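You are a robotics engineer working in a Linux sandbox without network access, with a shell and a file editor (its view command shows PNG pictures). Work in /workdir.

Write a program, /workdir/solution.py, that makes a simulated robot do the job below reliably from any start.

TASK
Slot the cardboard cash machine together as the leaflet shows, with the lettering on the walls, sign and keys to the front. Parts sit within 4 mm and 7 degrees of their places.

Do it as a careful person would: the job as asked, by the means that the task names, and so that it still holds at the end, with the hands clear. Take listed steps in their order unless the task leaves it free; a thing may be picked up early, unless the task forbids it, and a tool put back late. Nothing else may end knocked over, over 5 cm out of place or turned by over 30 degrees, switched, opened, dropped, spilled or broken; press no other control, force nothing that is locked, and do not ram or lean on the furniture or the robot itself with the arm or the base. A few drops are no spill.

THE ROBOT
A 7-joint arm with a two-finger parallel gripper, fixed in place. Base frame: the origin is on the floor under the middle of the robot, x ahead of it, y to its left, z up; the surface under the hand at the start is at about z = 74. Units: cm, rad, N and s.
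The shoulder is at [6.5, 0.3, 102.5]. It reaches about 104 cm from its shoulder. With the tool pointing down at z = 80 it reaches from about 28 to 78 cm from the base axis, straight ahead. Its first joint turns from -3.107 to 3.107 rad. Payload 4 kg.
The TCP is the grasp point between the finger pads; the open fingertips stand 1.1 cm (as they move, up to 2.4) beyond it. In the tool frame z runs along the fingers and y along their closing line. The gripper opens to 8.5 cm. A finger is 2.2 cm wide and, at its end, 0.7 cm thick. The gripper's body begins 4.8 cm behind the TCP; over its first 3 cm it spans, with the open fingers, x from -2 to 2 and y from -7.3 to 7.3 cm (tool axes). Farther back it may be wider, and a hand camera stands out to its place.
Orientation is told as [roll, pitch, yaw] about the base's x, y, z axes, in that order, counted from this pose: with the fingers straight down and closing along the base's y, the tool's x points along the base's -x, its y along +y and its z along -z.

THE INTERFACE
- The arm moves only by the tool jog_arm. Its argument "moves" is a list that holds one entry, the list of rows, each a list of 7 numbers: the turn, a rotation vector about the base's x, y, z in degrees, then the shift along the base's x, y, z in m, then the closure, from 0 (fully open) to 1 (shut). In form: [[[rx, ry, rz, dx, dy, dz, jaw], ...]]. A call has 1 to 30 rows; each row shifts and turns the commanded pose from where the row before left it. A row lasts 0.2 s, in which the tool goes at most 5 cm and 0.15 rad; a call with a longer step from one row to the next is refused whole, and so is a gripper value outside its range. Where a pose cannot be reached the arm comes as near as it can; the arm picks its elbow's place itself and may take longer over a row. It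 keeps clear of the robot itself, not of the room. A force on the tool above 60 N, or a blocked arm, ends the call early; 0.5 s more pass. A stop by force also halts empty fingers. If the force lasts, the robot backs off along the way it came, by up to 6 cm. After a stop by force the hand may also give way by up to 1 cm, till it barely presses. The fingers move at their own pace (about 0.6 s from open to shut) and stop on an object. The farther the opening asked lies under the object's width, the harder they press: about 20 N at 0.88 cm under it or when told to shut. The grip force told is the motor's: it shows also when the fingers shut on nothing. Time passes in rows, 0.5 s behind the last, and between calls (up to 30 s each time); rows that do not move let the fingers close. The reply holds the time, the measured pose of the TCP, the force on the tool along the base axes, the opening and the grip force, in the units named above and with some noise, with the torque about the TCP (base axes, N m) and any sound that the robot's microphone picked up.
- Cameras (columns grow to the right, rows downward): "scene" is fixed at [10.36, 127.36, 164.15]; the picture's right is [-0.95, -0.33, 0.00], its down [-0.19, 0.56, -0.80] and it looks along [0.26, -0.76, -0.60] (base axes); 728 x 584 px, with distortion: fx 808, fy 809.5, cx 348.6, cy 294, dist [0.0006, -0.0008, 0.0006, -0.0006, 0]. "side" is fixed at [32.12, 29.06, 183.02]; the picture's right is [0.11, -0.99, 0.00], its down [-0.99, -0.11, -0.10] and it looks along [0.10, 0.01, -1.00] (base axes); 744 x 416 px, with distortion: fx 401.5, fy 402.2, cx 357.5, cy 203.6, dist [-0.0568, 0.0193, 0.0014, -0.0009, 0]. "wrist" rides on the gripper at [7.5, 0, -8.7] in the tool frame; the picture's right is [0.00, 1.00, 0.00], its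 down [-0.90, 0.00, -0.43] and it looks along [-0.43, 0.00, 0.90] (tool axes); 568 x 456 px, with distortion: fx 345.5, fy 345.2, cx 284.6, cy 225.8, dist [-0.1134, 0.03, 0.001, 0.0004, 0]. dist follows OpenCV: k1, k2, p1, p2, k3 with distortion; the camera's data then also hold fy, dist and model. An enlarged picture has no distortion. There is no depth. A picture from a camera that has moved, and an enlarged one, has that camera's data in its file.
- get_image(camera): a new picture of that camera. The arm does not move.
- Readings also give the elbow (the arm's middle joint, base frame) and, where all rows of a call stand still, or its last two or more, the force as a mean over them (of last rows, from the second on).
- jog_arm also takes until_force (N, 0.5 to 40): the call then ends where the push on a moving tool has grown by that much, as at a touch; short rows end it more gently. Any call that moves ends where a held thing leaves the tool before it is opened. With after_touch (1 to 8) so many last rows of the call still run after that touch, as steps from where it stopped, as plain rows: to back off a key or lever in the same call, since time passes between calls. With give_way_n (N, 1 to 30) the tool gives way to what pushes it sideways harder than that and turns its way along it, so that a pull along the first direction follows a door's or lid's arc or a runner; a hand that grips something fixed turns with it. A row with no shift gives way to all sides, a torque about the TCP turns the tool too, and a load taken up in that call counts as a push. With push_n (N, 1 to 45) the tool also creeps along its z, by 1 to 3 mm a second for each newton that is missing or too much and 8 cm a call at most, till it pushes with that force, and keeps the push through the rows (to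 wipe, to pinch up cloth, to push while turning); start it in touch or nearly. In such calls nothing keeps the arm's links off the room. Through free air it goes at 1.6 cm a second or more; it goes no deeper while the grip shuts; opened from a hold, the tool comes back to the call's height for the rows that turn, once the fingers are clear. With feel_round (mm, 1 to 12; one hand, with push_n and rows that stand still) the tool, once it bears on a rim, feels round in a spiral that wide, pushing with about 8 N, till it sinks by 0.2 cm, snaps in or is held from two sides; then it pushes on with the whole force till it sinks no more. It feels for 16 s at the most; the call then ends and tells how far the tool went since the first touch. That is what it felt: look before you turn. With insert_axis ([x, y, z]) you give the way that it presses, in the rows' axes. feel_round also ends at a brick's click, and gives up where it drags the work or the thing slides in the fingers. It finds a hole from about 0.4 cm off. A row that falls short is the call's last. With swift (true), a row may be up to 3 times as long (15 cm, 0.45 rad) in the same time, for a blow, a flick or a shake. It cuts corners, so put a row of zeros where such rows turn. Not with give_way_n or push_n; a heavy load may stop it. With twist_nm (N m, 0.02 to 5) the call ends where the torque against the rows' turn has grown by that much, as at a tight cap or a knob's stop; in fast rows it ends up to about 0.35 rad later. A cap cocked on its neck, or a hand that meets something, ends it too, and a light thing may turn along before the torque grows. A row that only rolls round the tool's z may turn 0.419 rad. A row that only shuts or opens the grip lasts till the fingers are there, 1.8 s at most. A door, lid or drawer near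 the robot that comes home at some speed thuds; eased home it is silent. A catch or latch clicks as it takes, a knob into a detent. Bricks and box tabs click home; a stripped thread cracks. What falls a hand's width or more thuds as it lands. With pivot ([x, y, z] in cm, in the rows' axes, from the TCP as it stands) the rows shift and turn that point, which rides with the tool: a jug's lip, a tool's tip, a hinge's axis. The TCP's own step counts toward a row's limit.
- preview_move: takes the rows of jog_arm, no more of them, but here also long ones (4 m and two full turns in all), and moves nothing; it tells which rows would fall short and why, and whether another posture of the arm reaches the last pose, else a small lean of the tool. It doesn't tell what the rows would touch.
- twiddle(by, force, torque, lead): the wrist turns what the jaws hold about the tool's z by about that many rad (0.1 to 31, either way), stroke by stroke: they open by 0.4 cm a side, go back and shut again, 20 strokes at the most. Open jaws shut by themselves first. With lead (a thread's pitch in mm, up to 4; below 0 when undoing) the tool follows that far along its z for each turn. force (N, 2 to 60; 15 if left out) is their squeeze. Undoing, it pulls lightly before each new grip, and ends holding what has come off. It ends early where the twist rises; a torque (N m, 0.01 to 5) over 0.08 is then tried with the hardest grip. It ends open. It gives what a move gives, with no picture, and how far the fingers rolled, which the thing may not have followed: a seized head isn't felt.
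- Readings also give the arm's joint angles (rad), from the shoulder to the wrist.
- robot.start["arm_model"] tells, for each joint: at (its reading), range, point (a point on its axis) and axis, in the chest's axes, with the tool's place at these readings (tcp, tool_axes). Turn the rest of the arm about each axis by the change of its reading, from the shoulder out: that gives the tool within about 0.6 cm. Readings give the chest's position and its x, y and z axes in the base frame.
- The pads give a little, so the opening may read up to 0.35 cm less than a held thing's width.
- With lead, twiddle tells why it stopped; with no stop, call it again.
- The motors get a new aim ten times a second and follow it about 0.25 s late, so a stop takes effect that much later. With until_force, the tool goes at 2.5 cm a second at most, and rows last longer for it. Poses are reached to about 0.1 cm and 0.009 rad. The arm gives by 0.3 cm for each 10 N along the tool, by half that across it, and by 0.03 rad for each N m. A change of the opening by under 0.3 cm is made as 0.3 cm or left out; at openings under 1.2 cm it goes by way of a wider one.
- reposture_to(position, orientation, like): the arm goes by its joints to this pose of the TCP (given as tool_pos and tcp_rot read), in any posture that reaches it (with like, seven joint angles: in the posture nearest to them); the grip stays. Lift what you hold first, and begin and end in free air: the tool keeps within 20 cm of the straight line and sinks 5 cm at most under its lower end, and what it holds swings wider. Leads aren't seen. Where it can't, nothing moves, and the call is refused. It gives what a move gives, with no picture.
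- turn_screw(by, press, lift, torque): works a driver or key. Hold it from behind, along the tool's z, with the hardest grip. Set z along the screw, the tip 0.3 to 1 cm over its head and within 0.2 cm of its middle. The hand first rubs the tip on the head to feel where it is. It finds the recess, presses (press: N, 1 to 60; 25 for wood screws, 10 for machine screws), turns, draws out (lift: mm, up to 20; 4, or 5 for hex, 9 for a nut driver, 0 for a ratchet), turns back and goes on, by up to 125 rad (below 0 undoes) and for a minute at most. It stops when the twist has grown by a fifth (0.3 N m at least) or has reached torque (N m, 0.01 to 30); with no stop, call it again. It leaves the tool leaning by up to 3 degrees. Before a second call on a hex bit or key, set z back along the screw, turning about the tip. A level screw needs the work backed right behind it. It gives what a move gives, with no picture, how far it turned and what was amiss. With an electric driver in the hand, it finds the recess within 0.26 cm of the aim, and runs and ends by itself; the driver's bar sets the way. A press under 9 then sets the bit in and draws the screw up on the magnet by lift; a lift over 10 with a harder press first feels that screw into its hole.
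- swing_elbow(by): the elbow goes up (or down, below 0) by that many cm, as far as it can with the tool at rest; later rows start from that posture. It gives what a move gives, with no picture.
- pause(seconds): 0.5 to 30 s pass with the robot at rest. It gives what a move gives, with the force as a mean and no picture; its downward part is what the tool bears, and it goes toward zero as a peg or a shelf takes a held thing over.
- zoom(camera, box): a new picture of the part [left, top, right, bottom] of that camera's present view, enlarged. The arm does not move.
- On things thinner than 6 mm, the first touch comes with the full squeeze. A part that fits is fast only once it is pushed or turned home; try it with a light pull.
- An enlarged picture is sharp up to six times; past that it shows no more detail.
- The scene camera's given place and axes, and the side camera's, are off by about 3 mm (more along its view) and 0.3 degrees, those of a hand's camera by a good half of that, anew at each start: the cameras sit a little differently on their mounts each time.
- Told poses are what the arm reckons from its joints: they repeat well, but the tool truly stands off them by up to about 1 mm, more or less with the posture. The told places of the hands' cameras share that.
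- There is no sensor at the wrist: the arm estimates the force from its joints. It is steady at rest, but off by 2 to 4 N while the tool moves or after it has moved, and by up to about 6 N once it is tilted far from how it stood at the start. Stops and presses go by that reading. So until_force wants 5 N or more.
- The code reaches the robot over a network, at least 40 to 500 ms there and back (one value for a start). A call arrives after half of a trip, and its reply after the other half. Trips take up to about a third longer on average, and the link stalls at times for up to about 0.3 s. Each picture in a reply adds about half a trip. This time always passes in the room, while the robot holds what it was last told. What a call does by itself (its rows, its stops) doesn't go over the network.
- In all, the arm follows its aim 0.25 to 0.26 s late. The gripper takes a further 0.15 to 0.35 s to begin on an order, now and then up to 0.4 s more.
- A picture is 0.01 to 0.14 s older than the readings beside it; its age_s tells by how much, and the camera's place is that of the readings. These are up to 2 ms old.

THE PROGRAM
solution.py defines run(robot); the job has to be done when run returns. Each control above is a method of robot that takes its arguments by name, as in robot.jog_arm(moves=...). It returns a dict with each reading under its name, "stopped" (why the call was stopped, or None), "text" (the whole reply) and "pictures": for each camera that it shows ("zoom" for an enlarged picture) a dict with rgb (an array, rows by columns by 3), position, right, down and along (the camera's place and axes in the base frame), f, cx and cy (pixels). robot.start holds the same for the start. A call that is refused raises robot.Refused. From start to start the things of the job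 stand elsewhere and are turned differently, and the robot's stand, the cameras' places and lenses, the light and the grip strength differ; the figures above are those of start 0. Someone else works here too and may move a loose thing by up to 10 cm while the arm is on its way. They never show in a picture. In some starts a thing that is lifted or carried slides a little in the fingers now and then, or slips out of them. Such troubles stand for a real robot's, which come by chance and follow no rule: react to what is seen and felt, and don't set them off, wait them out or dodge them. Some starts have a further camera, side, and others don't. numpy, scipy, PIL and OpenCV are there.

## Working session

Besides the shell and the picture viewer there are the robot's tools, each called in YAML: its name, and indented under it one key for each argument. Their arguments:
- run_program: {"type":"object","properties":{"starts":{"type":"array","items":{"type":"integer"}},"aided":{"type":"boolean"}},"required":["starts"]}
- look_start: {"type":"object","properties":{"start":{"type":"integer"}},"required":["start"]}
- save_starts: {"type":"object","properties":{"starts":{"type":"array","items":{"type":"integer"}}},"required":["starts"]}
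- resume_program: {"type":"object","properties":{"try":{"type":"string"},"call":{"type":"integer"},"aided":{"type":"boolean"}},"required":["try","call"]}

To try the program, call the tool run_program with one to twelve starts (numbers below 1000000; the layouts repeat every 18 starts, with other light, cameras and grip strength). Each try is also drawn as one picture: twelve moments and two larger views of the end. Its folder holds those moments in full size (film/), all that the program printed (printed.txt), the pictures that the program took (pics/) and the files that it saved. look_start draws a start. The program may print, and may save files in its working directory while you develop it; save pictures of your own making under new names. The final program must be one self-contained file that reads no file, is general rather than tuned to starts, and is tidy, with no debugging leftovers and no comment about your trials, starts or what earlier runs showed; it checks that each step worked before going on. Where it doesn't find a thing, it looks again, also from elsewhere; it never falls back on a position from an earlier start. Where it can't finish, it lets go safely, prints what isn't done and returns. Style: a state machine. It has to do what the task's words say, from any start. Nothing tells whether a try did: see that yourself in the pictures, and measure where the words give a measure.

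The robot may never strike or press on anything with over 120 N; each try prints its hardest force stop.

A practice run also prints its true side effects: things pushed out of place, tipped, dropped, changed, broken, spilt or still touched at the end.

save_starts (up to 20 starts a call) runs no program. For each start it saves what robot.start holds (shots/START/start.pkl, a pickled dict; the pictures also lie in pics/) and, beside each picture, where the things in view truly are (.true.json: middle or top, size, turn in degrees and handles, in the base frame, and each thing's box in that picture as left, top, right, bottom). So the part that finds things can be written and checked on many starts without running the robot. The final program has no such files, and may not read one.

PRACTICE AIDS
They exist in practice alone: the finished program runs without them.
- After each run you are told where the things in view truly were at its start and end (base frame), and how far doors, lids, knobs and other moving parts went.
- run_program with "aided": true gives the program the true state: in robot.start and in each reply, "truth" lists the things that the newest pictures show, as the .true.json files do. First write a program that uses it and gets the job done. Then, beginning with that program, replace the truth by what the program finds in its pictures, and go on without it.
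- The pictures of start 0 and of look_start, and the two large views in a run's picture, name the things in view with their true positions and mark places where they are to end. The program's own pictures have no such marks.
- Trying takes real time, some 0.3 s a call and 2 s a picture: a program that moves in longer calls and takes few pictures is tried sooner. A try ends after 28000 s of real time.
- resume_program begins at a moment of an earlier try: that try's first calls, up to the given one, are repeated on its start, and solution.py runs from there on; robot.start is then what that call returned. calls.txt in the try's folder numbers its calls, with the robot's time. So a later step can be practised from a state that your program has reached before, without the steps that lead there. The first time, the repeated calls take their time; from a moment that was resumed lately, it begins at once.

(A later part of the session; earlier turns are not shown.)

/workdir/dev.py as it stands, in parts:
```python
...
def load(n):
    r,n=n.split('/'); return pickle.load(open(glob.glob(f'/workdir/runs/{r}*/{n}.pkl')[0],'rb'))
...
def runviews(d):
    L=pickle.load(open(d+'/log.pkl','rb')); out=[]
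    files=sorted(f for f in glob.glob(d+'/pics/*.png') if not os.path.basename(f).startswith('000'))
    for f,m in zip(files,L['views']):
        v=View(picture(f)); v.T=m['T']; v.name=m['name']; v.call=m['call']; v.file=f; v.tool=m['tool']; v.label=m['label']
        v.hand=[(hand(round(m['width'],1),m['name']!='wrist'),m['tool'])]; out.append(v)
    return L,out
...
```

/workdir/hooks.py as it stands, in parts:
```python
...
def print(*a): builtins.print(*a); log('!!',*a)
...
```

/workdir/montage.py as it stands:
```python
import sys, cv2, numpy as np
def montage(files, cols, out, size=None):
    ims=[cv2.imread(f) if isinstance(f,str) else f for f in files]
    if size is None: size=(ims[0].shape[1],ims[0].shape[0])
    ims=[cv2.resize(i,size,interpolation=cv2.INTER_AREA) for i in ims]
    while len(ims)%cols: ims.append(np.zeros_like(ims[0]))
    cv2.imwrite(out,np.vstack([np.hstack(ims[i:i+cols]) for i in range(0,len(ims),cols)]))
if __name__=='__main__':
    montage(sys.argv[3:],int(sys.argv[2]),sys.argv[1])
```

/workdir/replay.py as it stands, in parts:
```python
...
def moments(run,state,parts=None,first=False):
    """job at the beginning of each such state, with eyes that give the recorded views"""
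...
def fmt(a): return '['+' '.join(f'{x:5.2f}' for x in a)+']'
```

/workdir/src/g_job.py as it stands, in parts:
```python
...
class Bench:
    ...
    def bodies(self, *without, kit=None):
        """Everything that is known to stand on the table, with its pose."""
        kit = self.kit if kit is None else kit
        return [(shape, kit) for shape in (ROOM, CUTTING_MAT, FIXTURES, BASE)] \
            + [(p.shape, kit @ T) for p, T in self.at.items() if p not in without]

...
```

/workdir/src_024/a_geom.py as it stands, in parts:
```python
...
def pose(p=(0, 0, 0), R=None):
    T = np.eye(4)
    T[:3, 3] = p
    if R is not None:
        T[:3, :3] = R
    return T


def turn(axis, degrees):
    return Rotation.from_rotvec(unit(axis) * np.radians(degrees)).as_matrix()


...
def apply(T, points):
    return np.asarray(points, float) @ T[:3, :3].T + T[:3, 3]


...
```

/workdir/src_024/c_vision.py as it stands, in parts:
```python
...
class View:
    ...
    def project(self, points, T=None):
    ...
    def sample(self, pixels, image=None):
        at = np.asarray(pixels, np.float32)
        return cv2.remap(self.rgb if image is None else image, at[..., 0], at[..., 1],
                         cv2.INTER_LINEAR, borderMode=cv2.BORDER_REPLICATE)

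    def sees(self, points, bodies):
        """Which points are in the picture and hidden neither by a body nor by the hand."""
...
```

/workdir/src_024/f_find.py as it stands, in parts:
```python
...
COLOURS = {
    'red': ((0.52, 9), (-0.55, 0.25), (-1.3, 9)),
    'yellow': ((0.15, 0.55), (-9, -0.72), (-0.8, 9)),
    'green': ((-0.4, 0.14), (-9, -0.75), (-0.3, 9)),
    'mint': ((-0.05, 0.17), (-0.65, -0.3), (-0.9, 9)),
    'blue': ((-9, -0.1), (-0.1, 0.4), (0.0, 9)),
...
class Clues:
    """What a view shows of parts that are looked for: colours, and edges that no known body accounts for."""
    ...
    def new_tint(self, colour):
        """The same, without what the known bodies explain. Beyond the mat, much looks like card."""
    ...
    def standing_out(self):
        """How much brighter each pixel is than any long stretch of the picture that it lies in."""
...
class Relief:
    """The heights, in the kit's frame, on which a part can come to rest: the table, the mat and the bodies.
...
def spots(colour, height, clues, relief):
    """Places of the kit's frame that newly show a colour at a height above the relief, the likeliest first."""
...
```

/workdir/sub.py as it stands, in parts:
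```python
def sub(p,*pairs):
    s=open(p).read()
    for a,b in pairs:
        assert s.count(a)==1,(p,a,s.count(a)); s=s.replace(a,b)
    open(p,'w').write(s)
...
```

```bash
cd /workdir; python - <<'E'
import re,glob,numpy as np
S=[]
for d in sorted(glob.glob('runs/01[6-9]*')+glob.glob('runs/02[2-4]*')):
    for s in open(d+'/dev.txt').read().split('\n== '):
        h=s.split(' call')[0]
        if h.endswith(':align'):
            f=re.findall(r'fit ([A-Z]+) \[[\d, ]+\] \[.*?\] ([\d.]+)/',s)
            f=[x for x in f if x[0]==f[0][0]][:5] if f else []
            if f: S.append((max(float(x[1]) for x in f),d[5:],h[:-6]))
S.sort(); print(len(S),[sum(s[0]<t for s in S) for t in (.5,.6,.7,.8,.9)]); print([s for s in S if s[0]<=.8])
E
cat runs/024_start6/printed.txt; grep 'find ' runs/024_start6/dev.txt | cut -c1-170 | head -20
```

```text
584 [1, 2, 2, 6, 19]
[(0.0, '024_start14', 'battery'), (0.5, '024_start14', 'front wall'), (0.75, '024_start2', 'roof'), (0.75, '024_start2', 'roof'), (0.75, '024_start2', 'roof'), (0.76, '024_start14', 'front wall'), (0.8, '024_start14', 'battery'), (0.8, '024_start14', 'battery')]
scenario 6 ['card sleeve', 'right side wall', 'left side wall', 'front wall', 'back wall', 'screen!', 'deck!', 'card!', 'key block!', 'roof!', 'sign!']
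back wall: no clear way for the arm
screen: it has slipped out of the fingers
deck: it has slipped out of the fingers
card: it has slipped out of the fingers
card: there is no way to take hold of it
fitted 7 sim 1697.2 real 3021
     find battery 7 [ -18.55  -19.41    0.58    0.00    0.00 -123.39] [(1.01, -18.6, -19.4, 0.6), (1.0, -18.6, -19.4, 0.6), (1.0, -18.6, -19.4, 0.6)] 3s
     find motor 7 [ -19.17  -26.20   -0.84   -0.00   -0.00 -168.03] [(1.04, -19.2, -26.2, -0.8), (1.04, -19.2, -26.2, -0.8), (1.04, -19.2, -26.2, -0.8)] 5s
     find receipt roll 7 [-15.68 -11.39  -0.30   0.00  -0.00 178.08] [(1.11, -15.7, -11.4, -0.2), (1.11, -15.7, -11.4, -0.2), (1.11, -15.7, -11.4, -0.2)] 7s
     find card sleeve 7 [-15.71 -36.93   0.90  -0.00   0.00  92.97] [(0.99, -15.7, -36.9, 0.7), (0.96, -15.7, -36.9, 0.7), (0.92, -16.1, -36.9, 0.8)] 6s
     find money 7 None [(0.51, -22.0, -3.1, -1.1), (0.5, -21.3, -3.9, 0.2), (0.49, -21.2, -3.9, 0.2)] 19s
     find key block 7 [-21.90  -4.45  -1.45 -23.16  -5.44 164.55] [(0.99, -21.9, -4.5, -1.5), (0.98, -21.9, -4.5, -1.5), (0.97, -21.9, -4.5, -1.5)] 3s
     find money 15 None [(0.53, 4.7, -8.4, -0.4), (0.46, 5.2, 35.0, 2.1), (0.46, 4.7, -8.5, 0.6)] 14s
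     find money 23 None [(0.47, 5.3, 34.6, 1.9), (0.46, 5.3, 33.8, 2.4), (0.43, 5.7, 35.5, 2.4)] 16s
     find money 7 None [(0.64, -7.0, -24.8, 0.0), (0.51, -7.0, -24.8, 0.3), (0.44, -7.0, -25.7, 0.7)] 11s
     find money 15 None [(0.5, 6.2, -7.7, 0.5), (0.48, 6.3, -4.5, 1.2), (0.46, 4.8, -9.7, 2.2)] 13s
     find money 23 None [(0.5, 3.7, 32.4, 1.9), (0.48, 3.7, 32.4, 1.9), (0.47, 3.7, 32.4, 1.9)] 16s
     find money 7 None [(0.49, -7.3, 4.2, 0.5), (0.4, -7.0, -26.9, 0.6), (0.37, -7.1, -28.2, 0.8)] 11s
     find money 15 None [(0.46, 4.4, 1.7, 4.6), (0.41, 4.7, -2.1, 1.7), (0.4, 4.7, -2.2, 1.5)] 15s
     find money 23 None [(0.61, 5.9, 1.0, 3.1), (0.59, 5.9, -0.6, 3.3), (0.59, 6.9, -0.7, 2.5)] 18s
     find money 7 None [(0.52, -20.4, -4.3, 1.8), (0.5, -21.0, -3.1, 1.6), (0.48, -20.7, -4.7, 1.1)] 11s
     find money 15 None [(0.56, 10.2, -5.1, 1.5), (0.56, 10.3, -3.6, 1.3), (0.54, 10.4, -4.5, 1.0)] 14s
     find money 23 None [(0.62, 5.9, -0.2, 3.2), (0.59, 5.7, 0.6, 3.6), (0.41, 4.7, -2.0, 1.8)] 15s
     find money 7 None [(0.61, -10.6, -1.0, 1.4), (0.61, -10.6, -0.1, 1.3), (0.6, -10.6, -1.0, 1.4)] 10s
     find money 15 None [(0.59, 6.4, 0.5, 2.7), (0.56, 7.3, -1.4, 2.0), (0.5, 6.5, -2.6, 1.4)] 15s
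     find money 23 None [(0.61, 6.0, -0.3, 3.2), (0.61, 5.7, -0.4, 3.5), (0.6, 5.9, -0.2, 3.3)] 16s
```

```bash
cd /workdir; python - <<'E'
from dev import *
for s in (6,24):
  for f in glob.glob(f'shots/{s}/pics/*scene.true.json'):
    print(s,[(t['name'],t['centre']) for t in json.load(open(f))['things'] if t['name'] in('play money bundle','key block','back wall')])
L,V=runviews('runs/024_start6'); print([(v.call,v.name) for v in V[:16]])
sc=glob.glob('runs/024_start6/pics/000_scene.png')[0]
montage([cv2.imread(sc)]+[cv2.imread(v.file) for v in V[5:10]],3,'v/o.png',(640,512))
E
```

```text
6 [('play money bundle', [43.7, 34.5, 75.4]), ('back wall', [70.0, 0.0, 81.8]), ('key block', [38.0, 24.5, 75.3])]
[(4, 'wrist'), (7, 'wrist'), (10, 'wrist'), (11, 'wrist'), (12, 'wrist'), (15, 'wrist'), (16, 'scene'), (19, 'wrist'), (22, 'wrist'), (25, 'wrist'), (28, 'wrist'), (29, 'scene'), (32, 'wrist'), (33, 'scene'), (36, 'wrist'), (39, 'wrist')]
```

View /workdir/v/o.png

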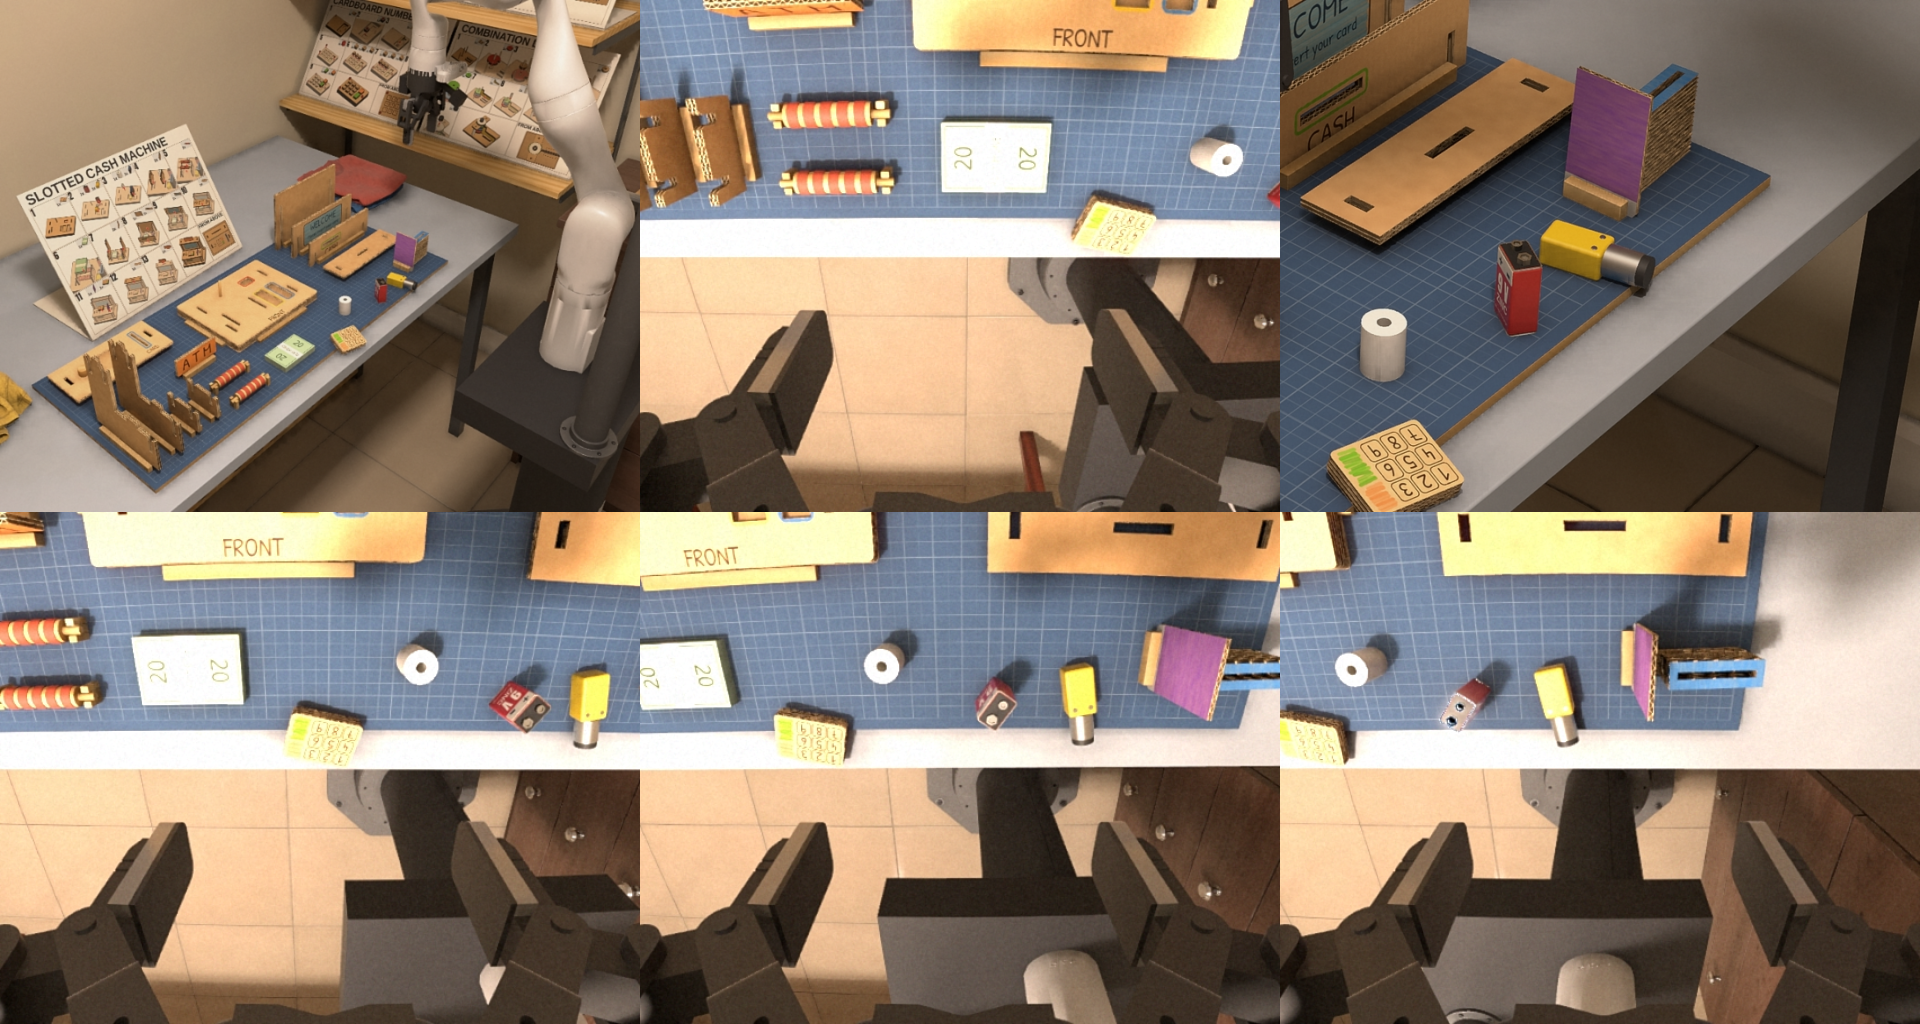

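```bash
cd /workdir; cat src/f_find.py; cat t36.py t47.py
```

```text
# ----------------------------------------------------------------------------
# Finding things
# ----------------------------------------------------------------------------

def racked():
    """The kit as it is laid out on its mat, in its own frame."""
    return [(BASE, np.eye(4)), (CUTTING_MAT, np.eye(4)), *((p.shape, p.rack) for p in PARTS if p.rack is not None)]


def find_kit(view):
    """The kit's rough pose, from the blue mat with the brown base on it."""
    xs, ys = np.arange(-70.0, 130), np.arange(-130.0, 130)
    ground = np.stack([*np.meshgrid(xs, ys), np.full((len(ys), len(xs)), SURFACE + 1.5)], -1)
    pixels = view.project(ground)
    rgb = view.sample(pixels) + 8
    blue = np.log(rgb[..., 2] / rgb[..., 0])
    shown = view.shows(pixels)
    blue = (shown & (blue > np.mean(np.percentile(blue[shown], (80, 99.3))))).astype(np.float32)
    around = np.stack([*np.meshgrid(np.arange(-50.0, 51), np.arange(-50.0, 51)), np.zeros((101, 101))], -1)
    guesses = []
    for heading in range(0, 360, 3):
        p = around @ turn(Z, heading)

        def inside(shape, margin):
            return ((p > shape.low - margin) & (p < shape.high + margin))[..., :2].all(-1)

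        template = 3.0 * inside(CUTTING_MAT, 0) - 2.0 * inside(CUTTING_MAT, 8) - 4.0 * inside(BASE, 0)
        _, score, _, (i, j) = cv2.minMaxLoc(cv2.matchTemplate(blue, template.astype(np.float32), cv2.TM_CCORR))
        guesses.append((-score, xs[i + 50], ys[j + 50], heading))
    kit, fits = Group(racked()), []
    for _, x, y, heading in sorted(guesses)[:4]:
        guess = pose((x, y, SURFACE - TABLE), turn(Z, heading))
        rough = Fit(kit, guess, spread((1.5, 1.5, 0.2), (0.1, 0.1, 3)), [view], most=700)
        fits.append(Fit(kit, rough.T, spread(0.3, (0.2, 0.2, 0.4)), [view], most=700))
    return max(fits, key=lambda fit: fit.support)


# Ranges of log(red / green), log(blue / green) and log(brightness), counted from the mat's colour.
COLOURS = {
    'red': ((0.52, 9), (-0.55, 0.25), (-1.3, 9)),
    'yellow': ((0.15, 0.55), (-9, -0.72), (-0.8, 9)),
    'green': ((-0.4, 0.14), (-9, -0.75), (-0.3, 9)),
    'mint': ((-0.05, 0.17), (-0.65, -0.3), (-0.9, 9)),
    'blue': ((-9, -0.1), (-0.1, 0.4), (0.0, 9)),
    'teal': ((-0.06, 0.17), (-0.36, -0.13), (-0.6, 9)),
    'purple': ((0.25, 0.9), (0.1, 9), (-1.2, 9)),
    'orange': ((0.45, 1.1), (-1.1, -0.45), (-0.9, 9)),
    'card': ((0.22, 0.62), (-0.85, -0.36), (-1.3, 9)),
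    'white': ((0.06, 0.33), (-0.38, -0.12), (-0.5, 9)),
    'grey': ((0.08, 0.42), (-0.42, -0.04), (-9, 9)),
}


def remembered(method):
    """Keep a method's results in the memory of its object."""
    def recall(self, key):
        if (method, key) not in self.memory:
            self.memory[method, key] = method(self, key)
        return self.memory[method, key]
    return recall


class Clues:
    """What a view shows of parts that are looked for: colours, and edges that no known body accounts for."""

    def __init__(self, view, kit, bodies):
        self.view, self.kit, self.bodies, self.memory = view, kit, bodies, {}
        logs = np.log(view.rgb + 8)
        tone = np.stack([logs[..., 0] - logs[..., 1], logs[..., 2] - logs[..., 1], logs.max(2)], -1)
        ground = apply(kit, grid(CUTTING_MAT.low, CUTTING_MAT.high, 1.0, MAT))
        pixels = view.project(ground)[view.sees(ground, bodies)]
        mat = view.sample(pixels[None], tone)[0] if len(pixels) else np.zeros((0, 3))
        mat = mat[mat[:, 1] - mat[:, 0] > 0.15]
        self.tone = tone - np.float32(np.median(mat, 0) if len(mat) > 10 else (-0.14, 0.17, 4.8))
        self.per_cm = view.f[0] / norm(view.onto(view.size / 2, kit[2, 3] + MAT) - view.eye)

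    @remembered
    def tint(self, colour):
        """How well each pixel goes with a colour, from -1 to 1."""
        low, high = np.array(COLOURS[colour]).T
        fits = (np.minimum(self.tone - low, high - self.tone).min(2) / 0.04).clip(-1, 1)
        return (np.minimum(fits, self.standing_out()) if colour == 'white' else fits).astype(np.float32)

    @remembered
    def new_tint(self, colour):
        """The same, without what the known bodies explain. Beyond the mat, much looks like card."""
        def cover(points, value):
            cv2.fillConvexPoly(most, cv2.convexHull(self.view.project(points).clip(-9e3, 9e3).astype(np.int32)), value)

        most = np.full_like(self.tint(colour), colour != 'card')
        around = apply(self.kit, grid(CUTTING_MAT.low - 2, CUTTING_MAT.high + 2, 1.0, MAT))
        cover(around[apply(inv(self.view.T), around)[:, 2] > 5], 1)
        for shape, T in self.bodies[2:]:
            for prism in (p for p in shape.prisms if p.colour == colour):
                cover(apply(T, Shape(prism).corners), 0)
        return np.minimum(self.tint(colour), most)

    def standing_out(self):
        """How much brighter each pixel is than any long stretch of the picture that it lies in."""
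        light = self.tone[..., 2].astype(np.float32)
        small = cv2.resize(light, None, fx=4 / self.per_cm, fy=4 / self.per_cm, interpolation=cv2.INTER_AREA)
        ground = np.full_like(small, -9)
        for a in np.radians(np.arange(0, 180, 15)):
            dx, dy = round(14 * np.cos(a)), round(14 * np.sin(a))
            line = cv2.line(np.zeros((29, 29), np.uint8), (14 - dx, 14 - dy), (14 + dx, 14 + dy), 1)
            ground = np.maximum(ground, cv2.morphologyEx(small, cv2.MORPH_OPEN, line))
        return ((light - cv2.resize(ground, light.shape[::-1]) - 0.05) / 0.08).clip(-0.1, 1)

    @cached_property
    def new_edges(self):
        """The strength of unexplained edges in eight directions, at 8 pixels a centimetre."""
        scale = 8 / self.per_cm
        rgb = cv2.resize(self.view.rgb, None, fx=scale, fy=scale, interpolation=cv2.INTER_AREA)
        dx, dy = (cv2.Sobel(rgb, -1, k, 1 - k) / 4 / (rgb.mean(2, keepdims=True) + 60) for k in (1, 0))
        across = np.array([norm(dy * np.cos(a) - dx * np.sin(a), axis=2) for a in np.arange(8) * np.pi / 8])
        contrast = (across - 1.5 * np.roll(across, 4, 0) - 0.02).clip(0)
        unknown, points = np.ones(rgb.shape[:2], np.float32), Group(self.bodies[1:]).edges[:, 0]
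        for pixel in self.view.project(points[self.view.sees(points, self.bodies)]) * scale:
            cv2.circle(unknown, pixel.astype(int).tolist(), 2, 0, -1)
        return (contrast / (contrast + 0.08) * unknown).astype(np.float16)

    @remembered
    def lines(self, slack):
        """The new edges, widened by so many pixels."""
        disc = cv2.getStructuringElement(cv2.MORPH_ELLIPSE, (2 * slack + 1,) * 2)
        wide = np.array([cv2.GaussianBlur(cv2.dilate(np.float32(e), disc), (0, 0), slack / 2) for e in self.new_edges])
        return np.float16(wide - 0.5 * wide.mean(0))

    def match(self, shape, poses, tint):
        """For each pose: the share of the shape's skin that shows its colour, less the share that does not."""
        rows, colours = shape.skin
        chosen = thinned(np.flatnonzero(colours != 'any'), 160)
        (points, normals), colours = rows[chosen].transpose(1, 0, 2), colours[chosen]
        R, p = poses[:, :3, :3], poses[:, :3, 3]
        facing = (np.einsum('nij,ni->nj', R, unit(self.view.eye - p)) @ normals.T).clip(0)
        pixels = self.view.project(points @ R.transpose(0, 2, 1) + p[:, None])
        facing *= self.view.shows(pixels) * np.where(np.isin(colours, ('green', 'blue')), 3, 1)
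        return sum((self.view.sample(pixels[:, colours == c], tint(c)) * facing[:, colours == c]).sum(1)
                   for c in set(colours)) * 4 / len(points)

    def outline(self, shape, poses, slack):
        """For each pose: how well new edges run along the shape's outline."""
        p, along, n1, n2 = thinned(shape.edges, 499).transpose(1, 0, 2)
        to_eye = np.einsum('nij,ni->nj', poses[:, :3, :3], self.view.eye - poses[:, :3, 3])
        n, i = thinned(np.argwhere((to_eye @ n1.T) * (to_eye @ n2.T) < 0), 50 * len(poses)).T
        a, b = (self.view.project(np.einsum('nij,nj->ni', poses[n, :3, :3], q) + poses[n, :3, 3])
                for q in (p[i], p[i] + 0.1 * along[i]))
        lines, shown = self.lines(slack), self.view.shows(a)
        u, v = (a * shown[:, None] * 8 / self.per_cm).astype(int).clip(0, np.array(lines.shape[:0:-1]) - 1).T
        found = lines[np.rint(np.arctan2(*(b - a).T[::-1]) * 8 / np.pi).astype(int) % 8, v, u] * shown
        return np.bincount(n, found, len(poses)) / np.bincount(n, minlength=len(poses)).clip(1)


def grid(low, high, spacing, z):
    x, y = np.meshgrid(*(np.arange(low[i], high[i], spacing) for i in (0, 1)))
    return np.c_[x.ravel(), y.ravel(), np.full(x.size, z)]


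ATTITUDES = [np.eye(3), turn(Y, 90), turn(X, 90), turn(Y, -90), turn(X, -90), turn(X, 180)]


class Relief:
    """The heights, in the kit's frame, on which a part can come to rest: the table, the mat and the bodies.

    What juts out high above the machine's sides is left out, since a part can lie under it.
    """

    def __init__(self, kit, bodies):
        self.heights = np.full((640, 640), TABLE, np.float32)
        for shape, T in bodies:
            if shape is not ROOM:
                points = apply(inv(kit) @ T, np.vstack([shape.edges[:, 0], shape.skin[0][:, 0]]))
                points = points[(points[:, 2] < 5) | (np.abs(np.abs(points[:, 1]) - 9.6) > 0.75)]
                np.maximum.at(self.heights, self.cells(points), points[:, 2])
        self.heights = cv2.morphologyEx(self.heights, cv2.MORPH_CLOSE, np.ones((7, 7)))

    @staticmethod
    def cells(points):
        return tuple((4 * points[..., k] + 320).astype(int).clip(0, 639) for k in (0, 1))

    def under(self, points):
        return self.heights[self.cells(points)]

    def rest(self, shape, poses, tilts=()):
        """The poses lowered till the shape touches, and tilted by these angles where that lets it sink."""
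        points = np.vstack([thinned(shape.edges[:, 0], 120), thinned(shape.skin[0][:, 0], 80)]) - shape.middle

        def lowered(R):
            arms = points @ R.transpose(0, 2, 1)
            needs = self.under(arms + poses[:, None, :3, 3]) - arms[..., 2]
            return arms, needs, needs.max(1)

        poses = poses @ pose(shape.middle)
        arms, needs, poses[:, 2, 3] = lowered(poses[:, :3, :3])
        for angle in np.radians(tilts):
            bearing = (needs - poses[:, 2:3, 3] + angle * points.std()).clip(0)
            axes = unit(np.cross(np.einsum('nk,nki->ni', bearing, arms), Z))
            R = Rotation.from_rotvec(angle * axes).as_matrix() @ poses[:, :3, :3]
            tried = lowered(R)
            lower = tried[2] < poses[:, 2, 3]
            for old, new in zip((poses[:, :3, :3], arms, needs, poses[:, 2, 3]), (R, *tried)):
                old[lower] = new[lower]
        return poses @ pose(-shape.middle)


def spots(colour, height, clues, relief):
    """Places of the kit's frame that newly show a colour at a height above the relief, the likeliest first."""
    points = grid(CUTTING_MAT.low - 14, CUTTING_MAT.high + 14, 0.5, 0)
    points[:, 2] = relief.under(points) + height
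    total, seen = np.zeros(len(points)), np.zeros(len(points))
    for c in clues:
        fits = c.new_tint(colour).clip(0)
        peak = cv2.GaussianBlur(fits, (0, 0), 0.6 * c.per_cm) - cv2.blur(fits, (int(14 * c.per_cm),) * 2)
        pixels = c.view.project(apply(c.kit, points))
        shown = c.view.shows(pixels)
        total[shown] += peak[tuple(pixels[shown].astype(int).T[::-1])]
        seen += shown
    worth = total / (seen + 0.7)
    points, found = points[np.argsort(-worth)[:np.sum(worth > 0.06)]], []
    while len(points) and len(found) < 3:
        found.append(points[0])
        points = points[norm((points - points[0])[:, :2], axis=1) > 3]
    return found


def guesses(shape, attitude, spot, doubt, clues, relief):
    """Resting poses that best explain the clues, with the origin of the attitude within a doubt of a spot."""
    rng, kit = np.random.default_rng(0), clues[0].kit
    around = apply(kit, spot + doubt * np.array([X, -X, Y, -Y, 0 * Z]))
    clues = sorted(clues, key=lambda c: -c.view.sees(around, c.bodies).sum() - c.per_cm / 100)[:4]

    def scattered(poses, copies, shift, lean, twist):
        poses = np.repeat(poses, copies, 0)
        turns = rng.normal(size=(len(poses), 3)) * np.radians([lean, lean, twist])
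        poses[:, :3, :3] = Rotation.from_rotvec(turns).as_matrix() @ poses[:, :3, :3]
        poses[:, :2, 3] += rng.normal(size=(len(poses), 2)) * shift
        return poses

    poses = np.array([pose(spot, turn(Z, heading)) @ attitude for heading in range(0, 360, 15)])
    fine = 25 / norm(shape.high - shape.low)
    for copies, shift, lean, twist, tilts, slack, kept in (
            (round(45 * doubt), doubt, 3, 7, (25, 15, 8, 4), 5, 40), (20, 0.6, 6, 2 * fine, (8, 4, 2), 3, 16),
            (25, 0.25, 3, fine, (3, 1.5), 2, 10), (25, 0.1, 1.5, 0.4 * fine, (1,), 1, 3)):
        poses = relief.rest(shape, np.vstack([poses, scattered(poses, copies, shift, lean, twist)]), tilts)
        score = sum(c.match(shape, kit @ poses, c.new_tint).clip(0) + 2 * c.outline(shape, kit @ poses, slack)
                    for c in clues)
        order, best = np.argsort(-score), []
        while len(order) and len(best) < kept:
            best.append(order[0])
            order = order[norm((poses[order] - poses[order[0]]) * (4, 4, 4, 1), axis=(1, 2)) > 0.8]
        poses = poses[best]
    return list(zip(score[best], kit @ poses))


def likeness(shape, fit, clues):
    """How well a fitted shape agrees with the views, in its edges and in its colours: about 1 at best."""
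    matches = sorted(c.match(shape, fit.T[None], c.tint)[0] for c in clues)
    return fit.support * np.interp(np.mean(matches[-2:]), (-0.3, 0.15, 1.5), (0, 0.9, 1.2))


def conviction(shape, fit, clues):
    """The likeness, weighed with how much of the outline no other body accounts for."""
    outlines = sorted(c.outline(shape, fit.T[None], 1)[0] for c in clues)
    return 0.75 * likeness(shape, fit, clues) + 0.45 * np.mean(outlines[-2:]) + 0.015 * (fit.T[2, 2] > 0.9)


def search(shape, clues, sites):
    """For each attitude: fits of a shape that lies where its colours show, or near one of the sites."""
    bodies, views = clues[0].bodies, [c.view for c in clues]
    relief, obstacles = Relief(clues[0].kit, bodies), Obstacles(bodies)
    rows, colours = shape.skin
    for R in ATTITUDES:
        on_top = colours[rows[:, 1] @ R[2] > 0.5]
        colour = next(c for c in COLOURS if c in (colours if set(on_top) == {'any'} else on_top))
        patch = rows[colours == colour, 0] @ R.T
        attitude = pose(-np.r_[patch[:, :2].mean(0), 0], R)
        height = np.percentile(patch[:, 2], 70) - (shape.corners @ R.T)[:, 2].min()
        seeds = [(spot, max(0.9, 0.5 * norm(patch[:, :2].std(0)))) for spot in spots(colour, height, clues, relief)]
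        found = [g for spot, doubt in seeds + [(site, 4.5) for site in sites]
                 for g in guesses(shape, attitude, spot, doubt, clues, relief)]
        rough = (Fit(shape, T, spread(0.25, 6), views, bodies, 120) for _, T in sorted(found, key=lambda g: -g[0])[:3])
        fits = (Fit(shape, fit.T, spread(0.1, 3), views, bodies, 120) for fit in rough)
        yield [fit for fit in fits if obstacles.gap(shape, fit.T, 0.1) > -0.4]
from replay import *
from multiprocessing import Pool
import dev
REC=[]
_c=conviction
def conviction(*a):
    r=_c(*a); REC.append(r); return r
dev.conviction=conviction
def one(run):
    j=next(moments(run,'scan')); s=int(run.split('start')[1]); t=truth(s); b=j.bench; K=b.kit; out=run
    for n,tn in NAMES.items():
        p=PART[n]; t0=time.time(); REC.clear(); b.find(p,j.views[:7],SURE); tt=t.get(tn); m=360 if n in('motor','key block') else 180
        if p not in b.at: out+=f' | {n[:5]} NONE {max(REC,default=0):.2f}'; continue
        T=K@b.at[p]; R=T[:3,:3]
        if not tt: out+=f' | {n[:5]} ?'; continue
        d=norm(T[:3,3]-tt['centre']); dy=(np.degrees(np.arctan2(R[1,0],R[0,0]))-(0 if n=='motor' else 90)-tt['yaw']+m/2)%m-m/2
        dy*=n!='receipt roll' and tt['tilt']<40
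        out+=f" | {n[:3]} {max(REC):.2f} d{d:.1f} y{dy:.0f} t{np.degrees(np.arccos(min(1,R[2,2])))-tt['tilt']:.0f}{'' if abs(b.at[p][2,:3]).max()>.9999 else '*'} {time.time()-t0:.0f}s"
    return out
if __name__=='__main__':
    for s in Pool(2).imap(one,[os.path.basename(d) for d in sorted(glob.glob('runs/01[67]*'))]): print(s[4:],flush=True)
from replay import *
import sys
run,name=sys.argv[1:3]; nth=int(sys.argv[3]) if len(sys.argv)>3 else 0
j=[j for j in moments(run,'scan',[name])][nth]
b=j.bench; views=j.views[:int(sys.argv[4]) if len(sys.argv)>4 else 5]; part=PART[name]
if not hasattr(b,'from_aside'): b.from_aside=b.kit
print('leads',[fmt(show(T)) for T in b.leads[part]],[v.call for v in views])
clues=[Clues(v,b.kit,b.bodies()) for v in views]; t=time.time(); R=[]
for fits in search(part.shape,clues,b.sites(part)):
    for f in fits: R.append((conviction(part.shape,f,clues),f))
R.sort(key=lambda r:-r[0])
for c,f in R[:6]: print(f'{c:.2f} {f.support:.2f}/{f.merit:.2f} {f.count} like {likeness(part.shape,f,clues):.2f}',fmt(show(inv(b.kit)@f.T)))
print(time.time()-t)
f=R[0][1]; ims=[]
for v in views[:6]:
    im=draw(v,[f]); p=v.project(f.T[:3,3]).astype(int); r=int(1.0*norm(part.shape.high-part.shape.low)*v.f[0]/norm(v.eye-f.T[:3,3]))
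    im=cv2.copyMakeBorder(im,600,600,600,600,cv2.BORDER_CONSTANT); p=p.clip(-100,800)+600; r=min(r,450); ims.append(im[p[1]-r:p[1]+r,p[0]-r:p[0]+r])
montage(ims,3,'v/o.png',(400,400))
```

```bash
cd /workdir; cat > t52.py <<'E'
from replay import *
rows=[]
for d in sorted(glob.glob('runs/01[5-9]*')+glob.glob('runs/02[2-4]*')):
    run=os.path.basename(d)
    try: j=next(moments(run,'scan'))
    except Exception as e: continue
    b=j.bench; s=int(run.split('start')[1]); out=run
    t=[x for f in glob.glob(f'shots/{s%18}/pics/*scene.true.json') for x in json.load(open(f))['things'] if x['name']=='play money bundle']
    if not t: continue
    t=t[0]; T=pose(t['centre'],turn(Z,t['turn']+90 if 'turn' in t else t['yaw']+90))
    P=apply(T,np.array([(x,y,.6) for x in(-3.3,-1.4,1.4,3.3) for y in(-1.8,-1.5,1.5,1.8)]))
    done=set()
    for v in j.views[:7]:
        px=v.project(P)
        if v.sees(P,[]).all() and v.name not in done:
            done.add(v.name); c=Clues(v,b.kit,b.bodies())
            out+=f" | {v.name[0]} {np.median(v.sample(px[None])[0],0).round().astype(int)} {fmt(np.median(v.sample(px[None],c.tone)[0],0))} clip {(v.rgb.max(2)>250).mean():.2f}"
    print(out)
E
OMP_NUM_THREADS=1 python t52.py
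```

```text
015_start1 | w [237 244 186] [ 0.09 -0.42  0.68] clip 0.02 | s [207 220 153] [ 0.08 -0.52  0.63] clip 0.00
015_start10 | w [213 243 192] [ 0.10 -0.42  0.64] clip 0.00 | s [203 221 161] [ 0.10 -0.49  0.73] clip 0.01
015_start14 | w [235 232 193] [ 0.10 -0.34  0.66] clip 0.00 | s [215 228 169] [ 0.10 -0.49  0.74] clip 0.07
015_start8 | w [220 239 185] [ 0.10 -0.44  0.64] clip 0.01 | s [197 222 168] [ 0.09 -0.48  0.68] clip 0.01
016_start1 | w [237 244 186] [ 0.09 -0.42  0.68] clip 0.02 | s [208 221 154] [ 0.08 -0.52  0.63] clip 0.00
016_start14 | w [235 232 193] [ 0.10 -0.34  0.66] clip 0.00 | s [217 230 169] [ 0.10 -0.49  0.75] clip 0.08
016_start20 | w [226 230 171] [ 0.10 -0.45  0.71] clip 0.01 | s [193 203 148] [ 0.09 -0.48  0.75] clip 0.00
016_start22 | w [233 243 182] [ 0.10 -0.41  0.72] clip 0.01 | s [203 222 159] [ 0.05 -0.49  0.64] clip 0.00
017_start23 | w [251 255 195] [ 0.13 -0.42  0.68] clip 0.03 | s [200 215 158] [ 0.11 -0.49  0.74] clip 0.00
017_start24 | w [255 254 216] [ 0.15 -0.33  0.61] clip 0.07
017_start25 | w [225 236 178] [ 0.10 -0.43  0.71] clip 0.00 | s [185 195 138] [ 0.11 -0.49  0.79] clip 0.00
017_start27 | w [222 236 181] [ 0.10 -0.44  0.66] clip 0.01 | s [177 200 151] [ 0.11 -0.50  0.71] clip 0.00
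017_start28 | w [233 230 166] [ 0.09 -0.44  0.71] clip 0.02 | s [199 211 150] [ 0.11 -0.50  0.76] clip 0.00
017_start29 | w [207 224 172] [ 0.10 -0.42  0.69] clip 0.00 | s [198 208 146] [ 0.11 -0.49  0.78] clip 0.00
017_start31 | w [232 242 179] [ 0.08 -0.45  0.65] clip 0.03 | s [255 255 207] [ 0.13 -0.33  0.63] clip 0.22
017_start34 | w [222 235 175] [ 0.09 -0.44  0.70] clip 0.00 | s [180 187 128] [ 0.09 -0.49  0.80] clip 0.00
018_start14 | w [235 233 194] [ 0.10 -0.33  0.65] clip 0.00 | s [216 229 169] [ 0.10 -0.49  0.75] clip 0.07
018_start25 | w [225 236 177] [ 0.10 -0.43  0.71] clip 0.00 | s [184 195 137] [ 0.10 -0.50  0.79] clip 0.00
018_start31 | w [232 243 179] [ 0.08 -0.45  0.65] clip 0.03 | s [255 255 206] [ 0.13 -0.33  0.63] clip 0.22
019_start31 | w [232 243 179] [ 0.08 -0.45  0.66] clip 0.03 | s [255 255 207] [ 0.13 -0.33  0.63] clip 0.22
019_start34 | w [222 235 175] [ 0.09 -0.43  0.69] clip 0.00 | s [181 188 128] [ 0.09 -0.48  0.80] clip 0.00
019_start39 | w [224 230 164] [ 0.09 -0.44  0.73] clip 0.01 | s [189 199 141] [ 0.09 -0.48  0.75] clip 0.00
019_start44 | w [209 221 163] [ 0.08 -0.44  0.68] clip 0.00 | s [180 196 139] [ 0.08 -0.47  0.73] clip 0.00
022_start44 | w [208 220 163] [ 0.08 -0.44  0.68] clip 0.00 | s [181 196 139] [ 0.08 -0.47  0.74] clip 0.00
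022_start49 | w [255 255 208] [ 0.13 -0.32  0.59] clip 0.05 | s [228 235 163] [ 0.11 -0.48  0.79] clip 0.12
022_start50 | w [192 204 149] [ 0.10 -0.44  0.71] clip 0.00 | s [161 171 118] [ 0.11 -0.50  0.80] clip 0.00
022_start52 | w [236 250 182] [ 0.10 -0.44  0.71] clip 0.03 | s [189 207 147] [ 0.08 -0.48  0.74] clip 0.00
023_start0 | w [244 247 202] [ 0.11 -0.36  0.63] clip 0.01 | s [223 232 170] [ 0.11 -0.49  0.74] clip 0.10
023_start3 | w [232 245 186] [ 0.09 -0.42  0.68] clip 0.01 | s [201 213 154] [ 0.08 -0.48  0.60] clip 0.00
023_start4 | w [232 238 181] [ 0.09 -0.44  0.70] clip 0.01 | s [193 203 146] [ 0.09 -0.49  0.74] clip 0.00
023_start9 | w [248 247 194] [ 0.12 -0.37  0.70] clip 0.02 | s [205 221 155] [ 0.11 -0.50  0.79] clip 0.01
024_start13 | w [254 255 187] [ 0.09 -0.41  0.76] clip 0.06
024_start14 | w [235 232 194] [ 0.10 -0.34  0.66] clip 0.00 | s [217 230 170] [ 0.10 -0.49  0.74] clip 0.08
024_start2 | w [254 255 204] [ 0.12 -0.34  0.68] clip 0.02 | s [224 232 168] [ 0.10 -0.46  0.72] clip 0.10
024_start6 | w [254 254 254] [ 0.11 -0.14  0.40] clip 0.27 | s [199 209 150] [ 0.10 -0.48  0.73] clip 0.00
```

```bash
cd /workdir; cat > t53.py <<'E'
from replay import *
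j=next(moments('024_start6','scan')); b=j.bench; views=j.views[:7]
clues=[Clues(v,b.kit,b.bodies()) for v in views]; relief=Relief(b.kit,b.bodies())
print([round(c.per_cm[0] if np.ndim(c.per_cm) else c.per_cm,1) for c in clues])
print(spots('mint',1.2,clues,relief))
montage([cv2.cvtColor((127+127*c.new_tint('mint')).astype(np.uint8),cv2.COLOR_GRAY2BGR) for c in clues]+[views[6].rgb[...,::-1].astype(np.uint8)],4,'v/o.png',(480,385))
E
OMP_NUM_THREADS=1 python t53.py
```

```text
[np.float64(10.3), np.float64(20.0), np.float64(10.3), np.float64(10.3), np.float64(10.3), np.float64(10.3), np.float64(19.5)]
[array([-22.8,  -2.9,  -1.4]), array([-23.3,  -5.9,  -1.4]), array([ -8.8, -25.4,   1.2])]
```

View /workdir/v/o.png

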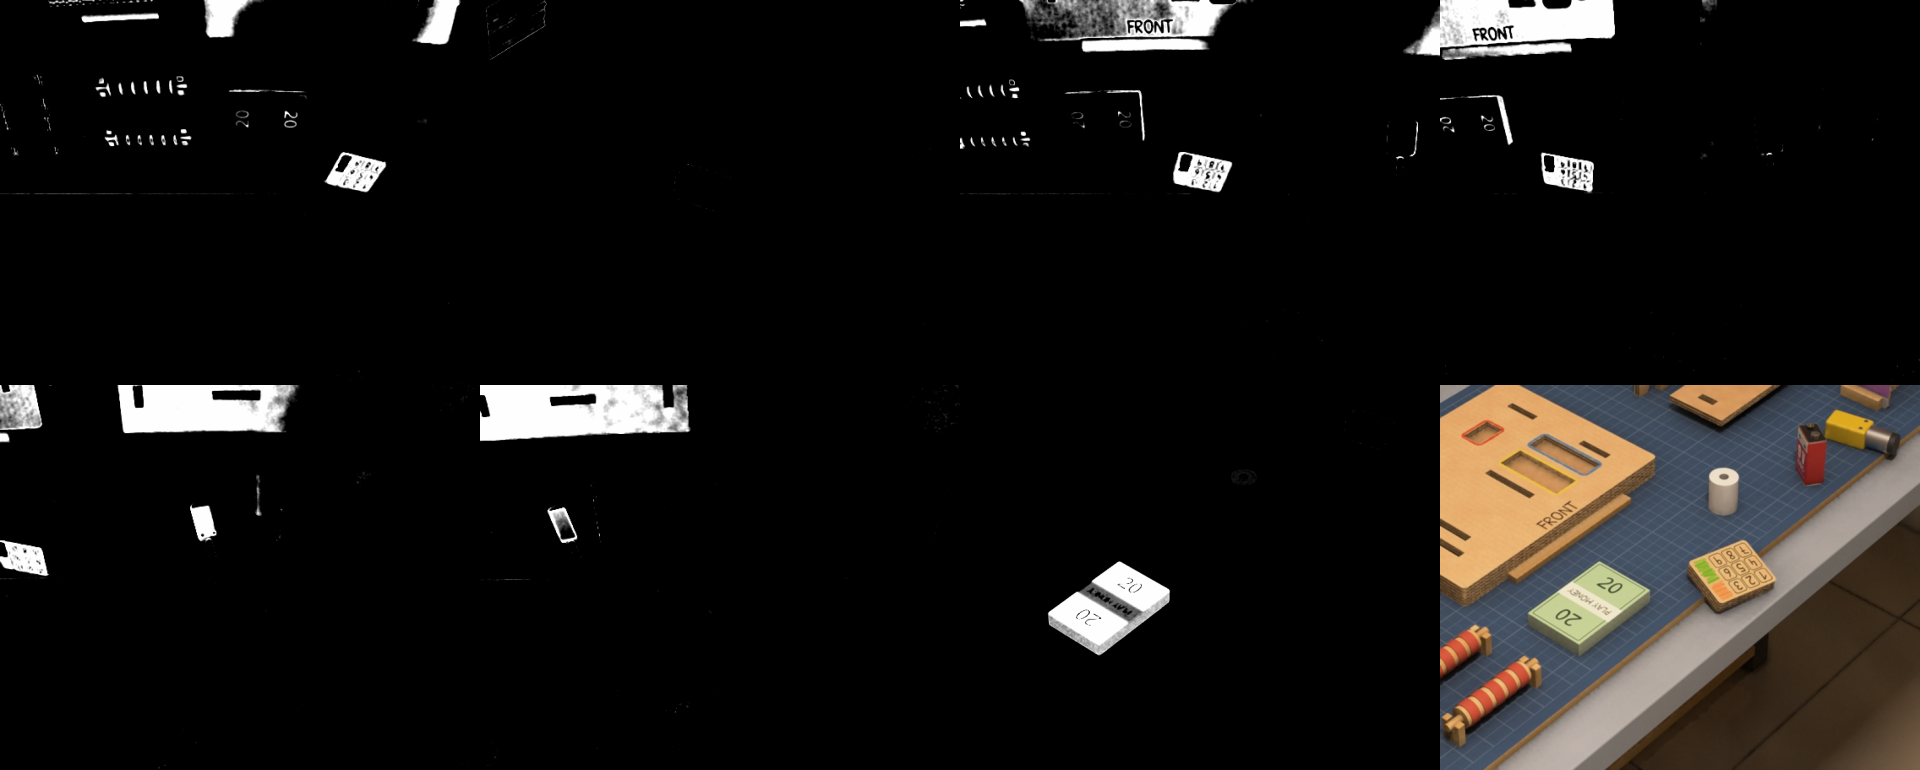

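```bash
cd /workdir; cat > /tmp/ed.py <<'E'
from sub import *
sub('src/f_find.py',
('''        """How well each pixel goes with a colour, from -1 to 1."""
        low, high = np.array(COLOURS[colour]).T
        fits = (np.minimum(self.tone - low, high - self.tone).min(2) / 0.04).clip(-1, 1)
        return (np.minimum(fits, self.standing_out()) if colour == 'white' else fits).astype(np.float32)
''','''        """How well each pixel goes with a colour, from -1 to 1. An overexposed one goes weakly with many."""
        low, high = np.float32(COLOURS[colour]).T
        clipped = np.float32(0.3) * (self.view.rgb > 247)
        fits, may_fit = (np.minimum(self.tone + c[..., [0, 2, 1]] - low, high - self.tone + c[..., 1:2]).min(2) / 0.04
                         for c in (0 * clipped, clipped))
        most = self.standing_out() if colour == 'white' else 1 - 1.5 * clipped[..., 1]
        return np.float32(np.maximum(fits, may_fit.clip(-1, 0.4)).clip(-1, most))
'''))
E
PYTHONPATH=. python /tmp/ed.py; grep -n -e 'def truth' -e '^NAMES' -e '^PART=' *.py | head; OMP_NUM_THREADS=1 python t53.py
```

```text
dev.py:31:NAMES={'battery':'red battery','motor':'yellow motor','receipt roll':'white receipt roll','card sleeve':'card sleeve','money':'play money bundle','key block':'key block'}
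dev.py:32:def truth(s):
dev.py:37:PART={p.name:p for p in PARTS}
[np.float64(10.3), np.float64(20.0), np.float64(10.3), np.float64(10.3), np.float64(10.3), np.float64(10.3), np.float64(19.5)]
[array([-14.8,   8.1,  -0.6]), array([-15.3,   3.1,  -0.6]), array([-17.8,   7.6,  -0.6])]
```

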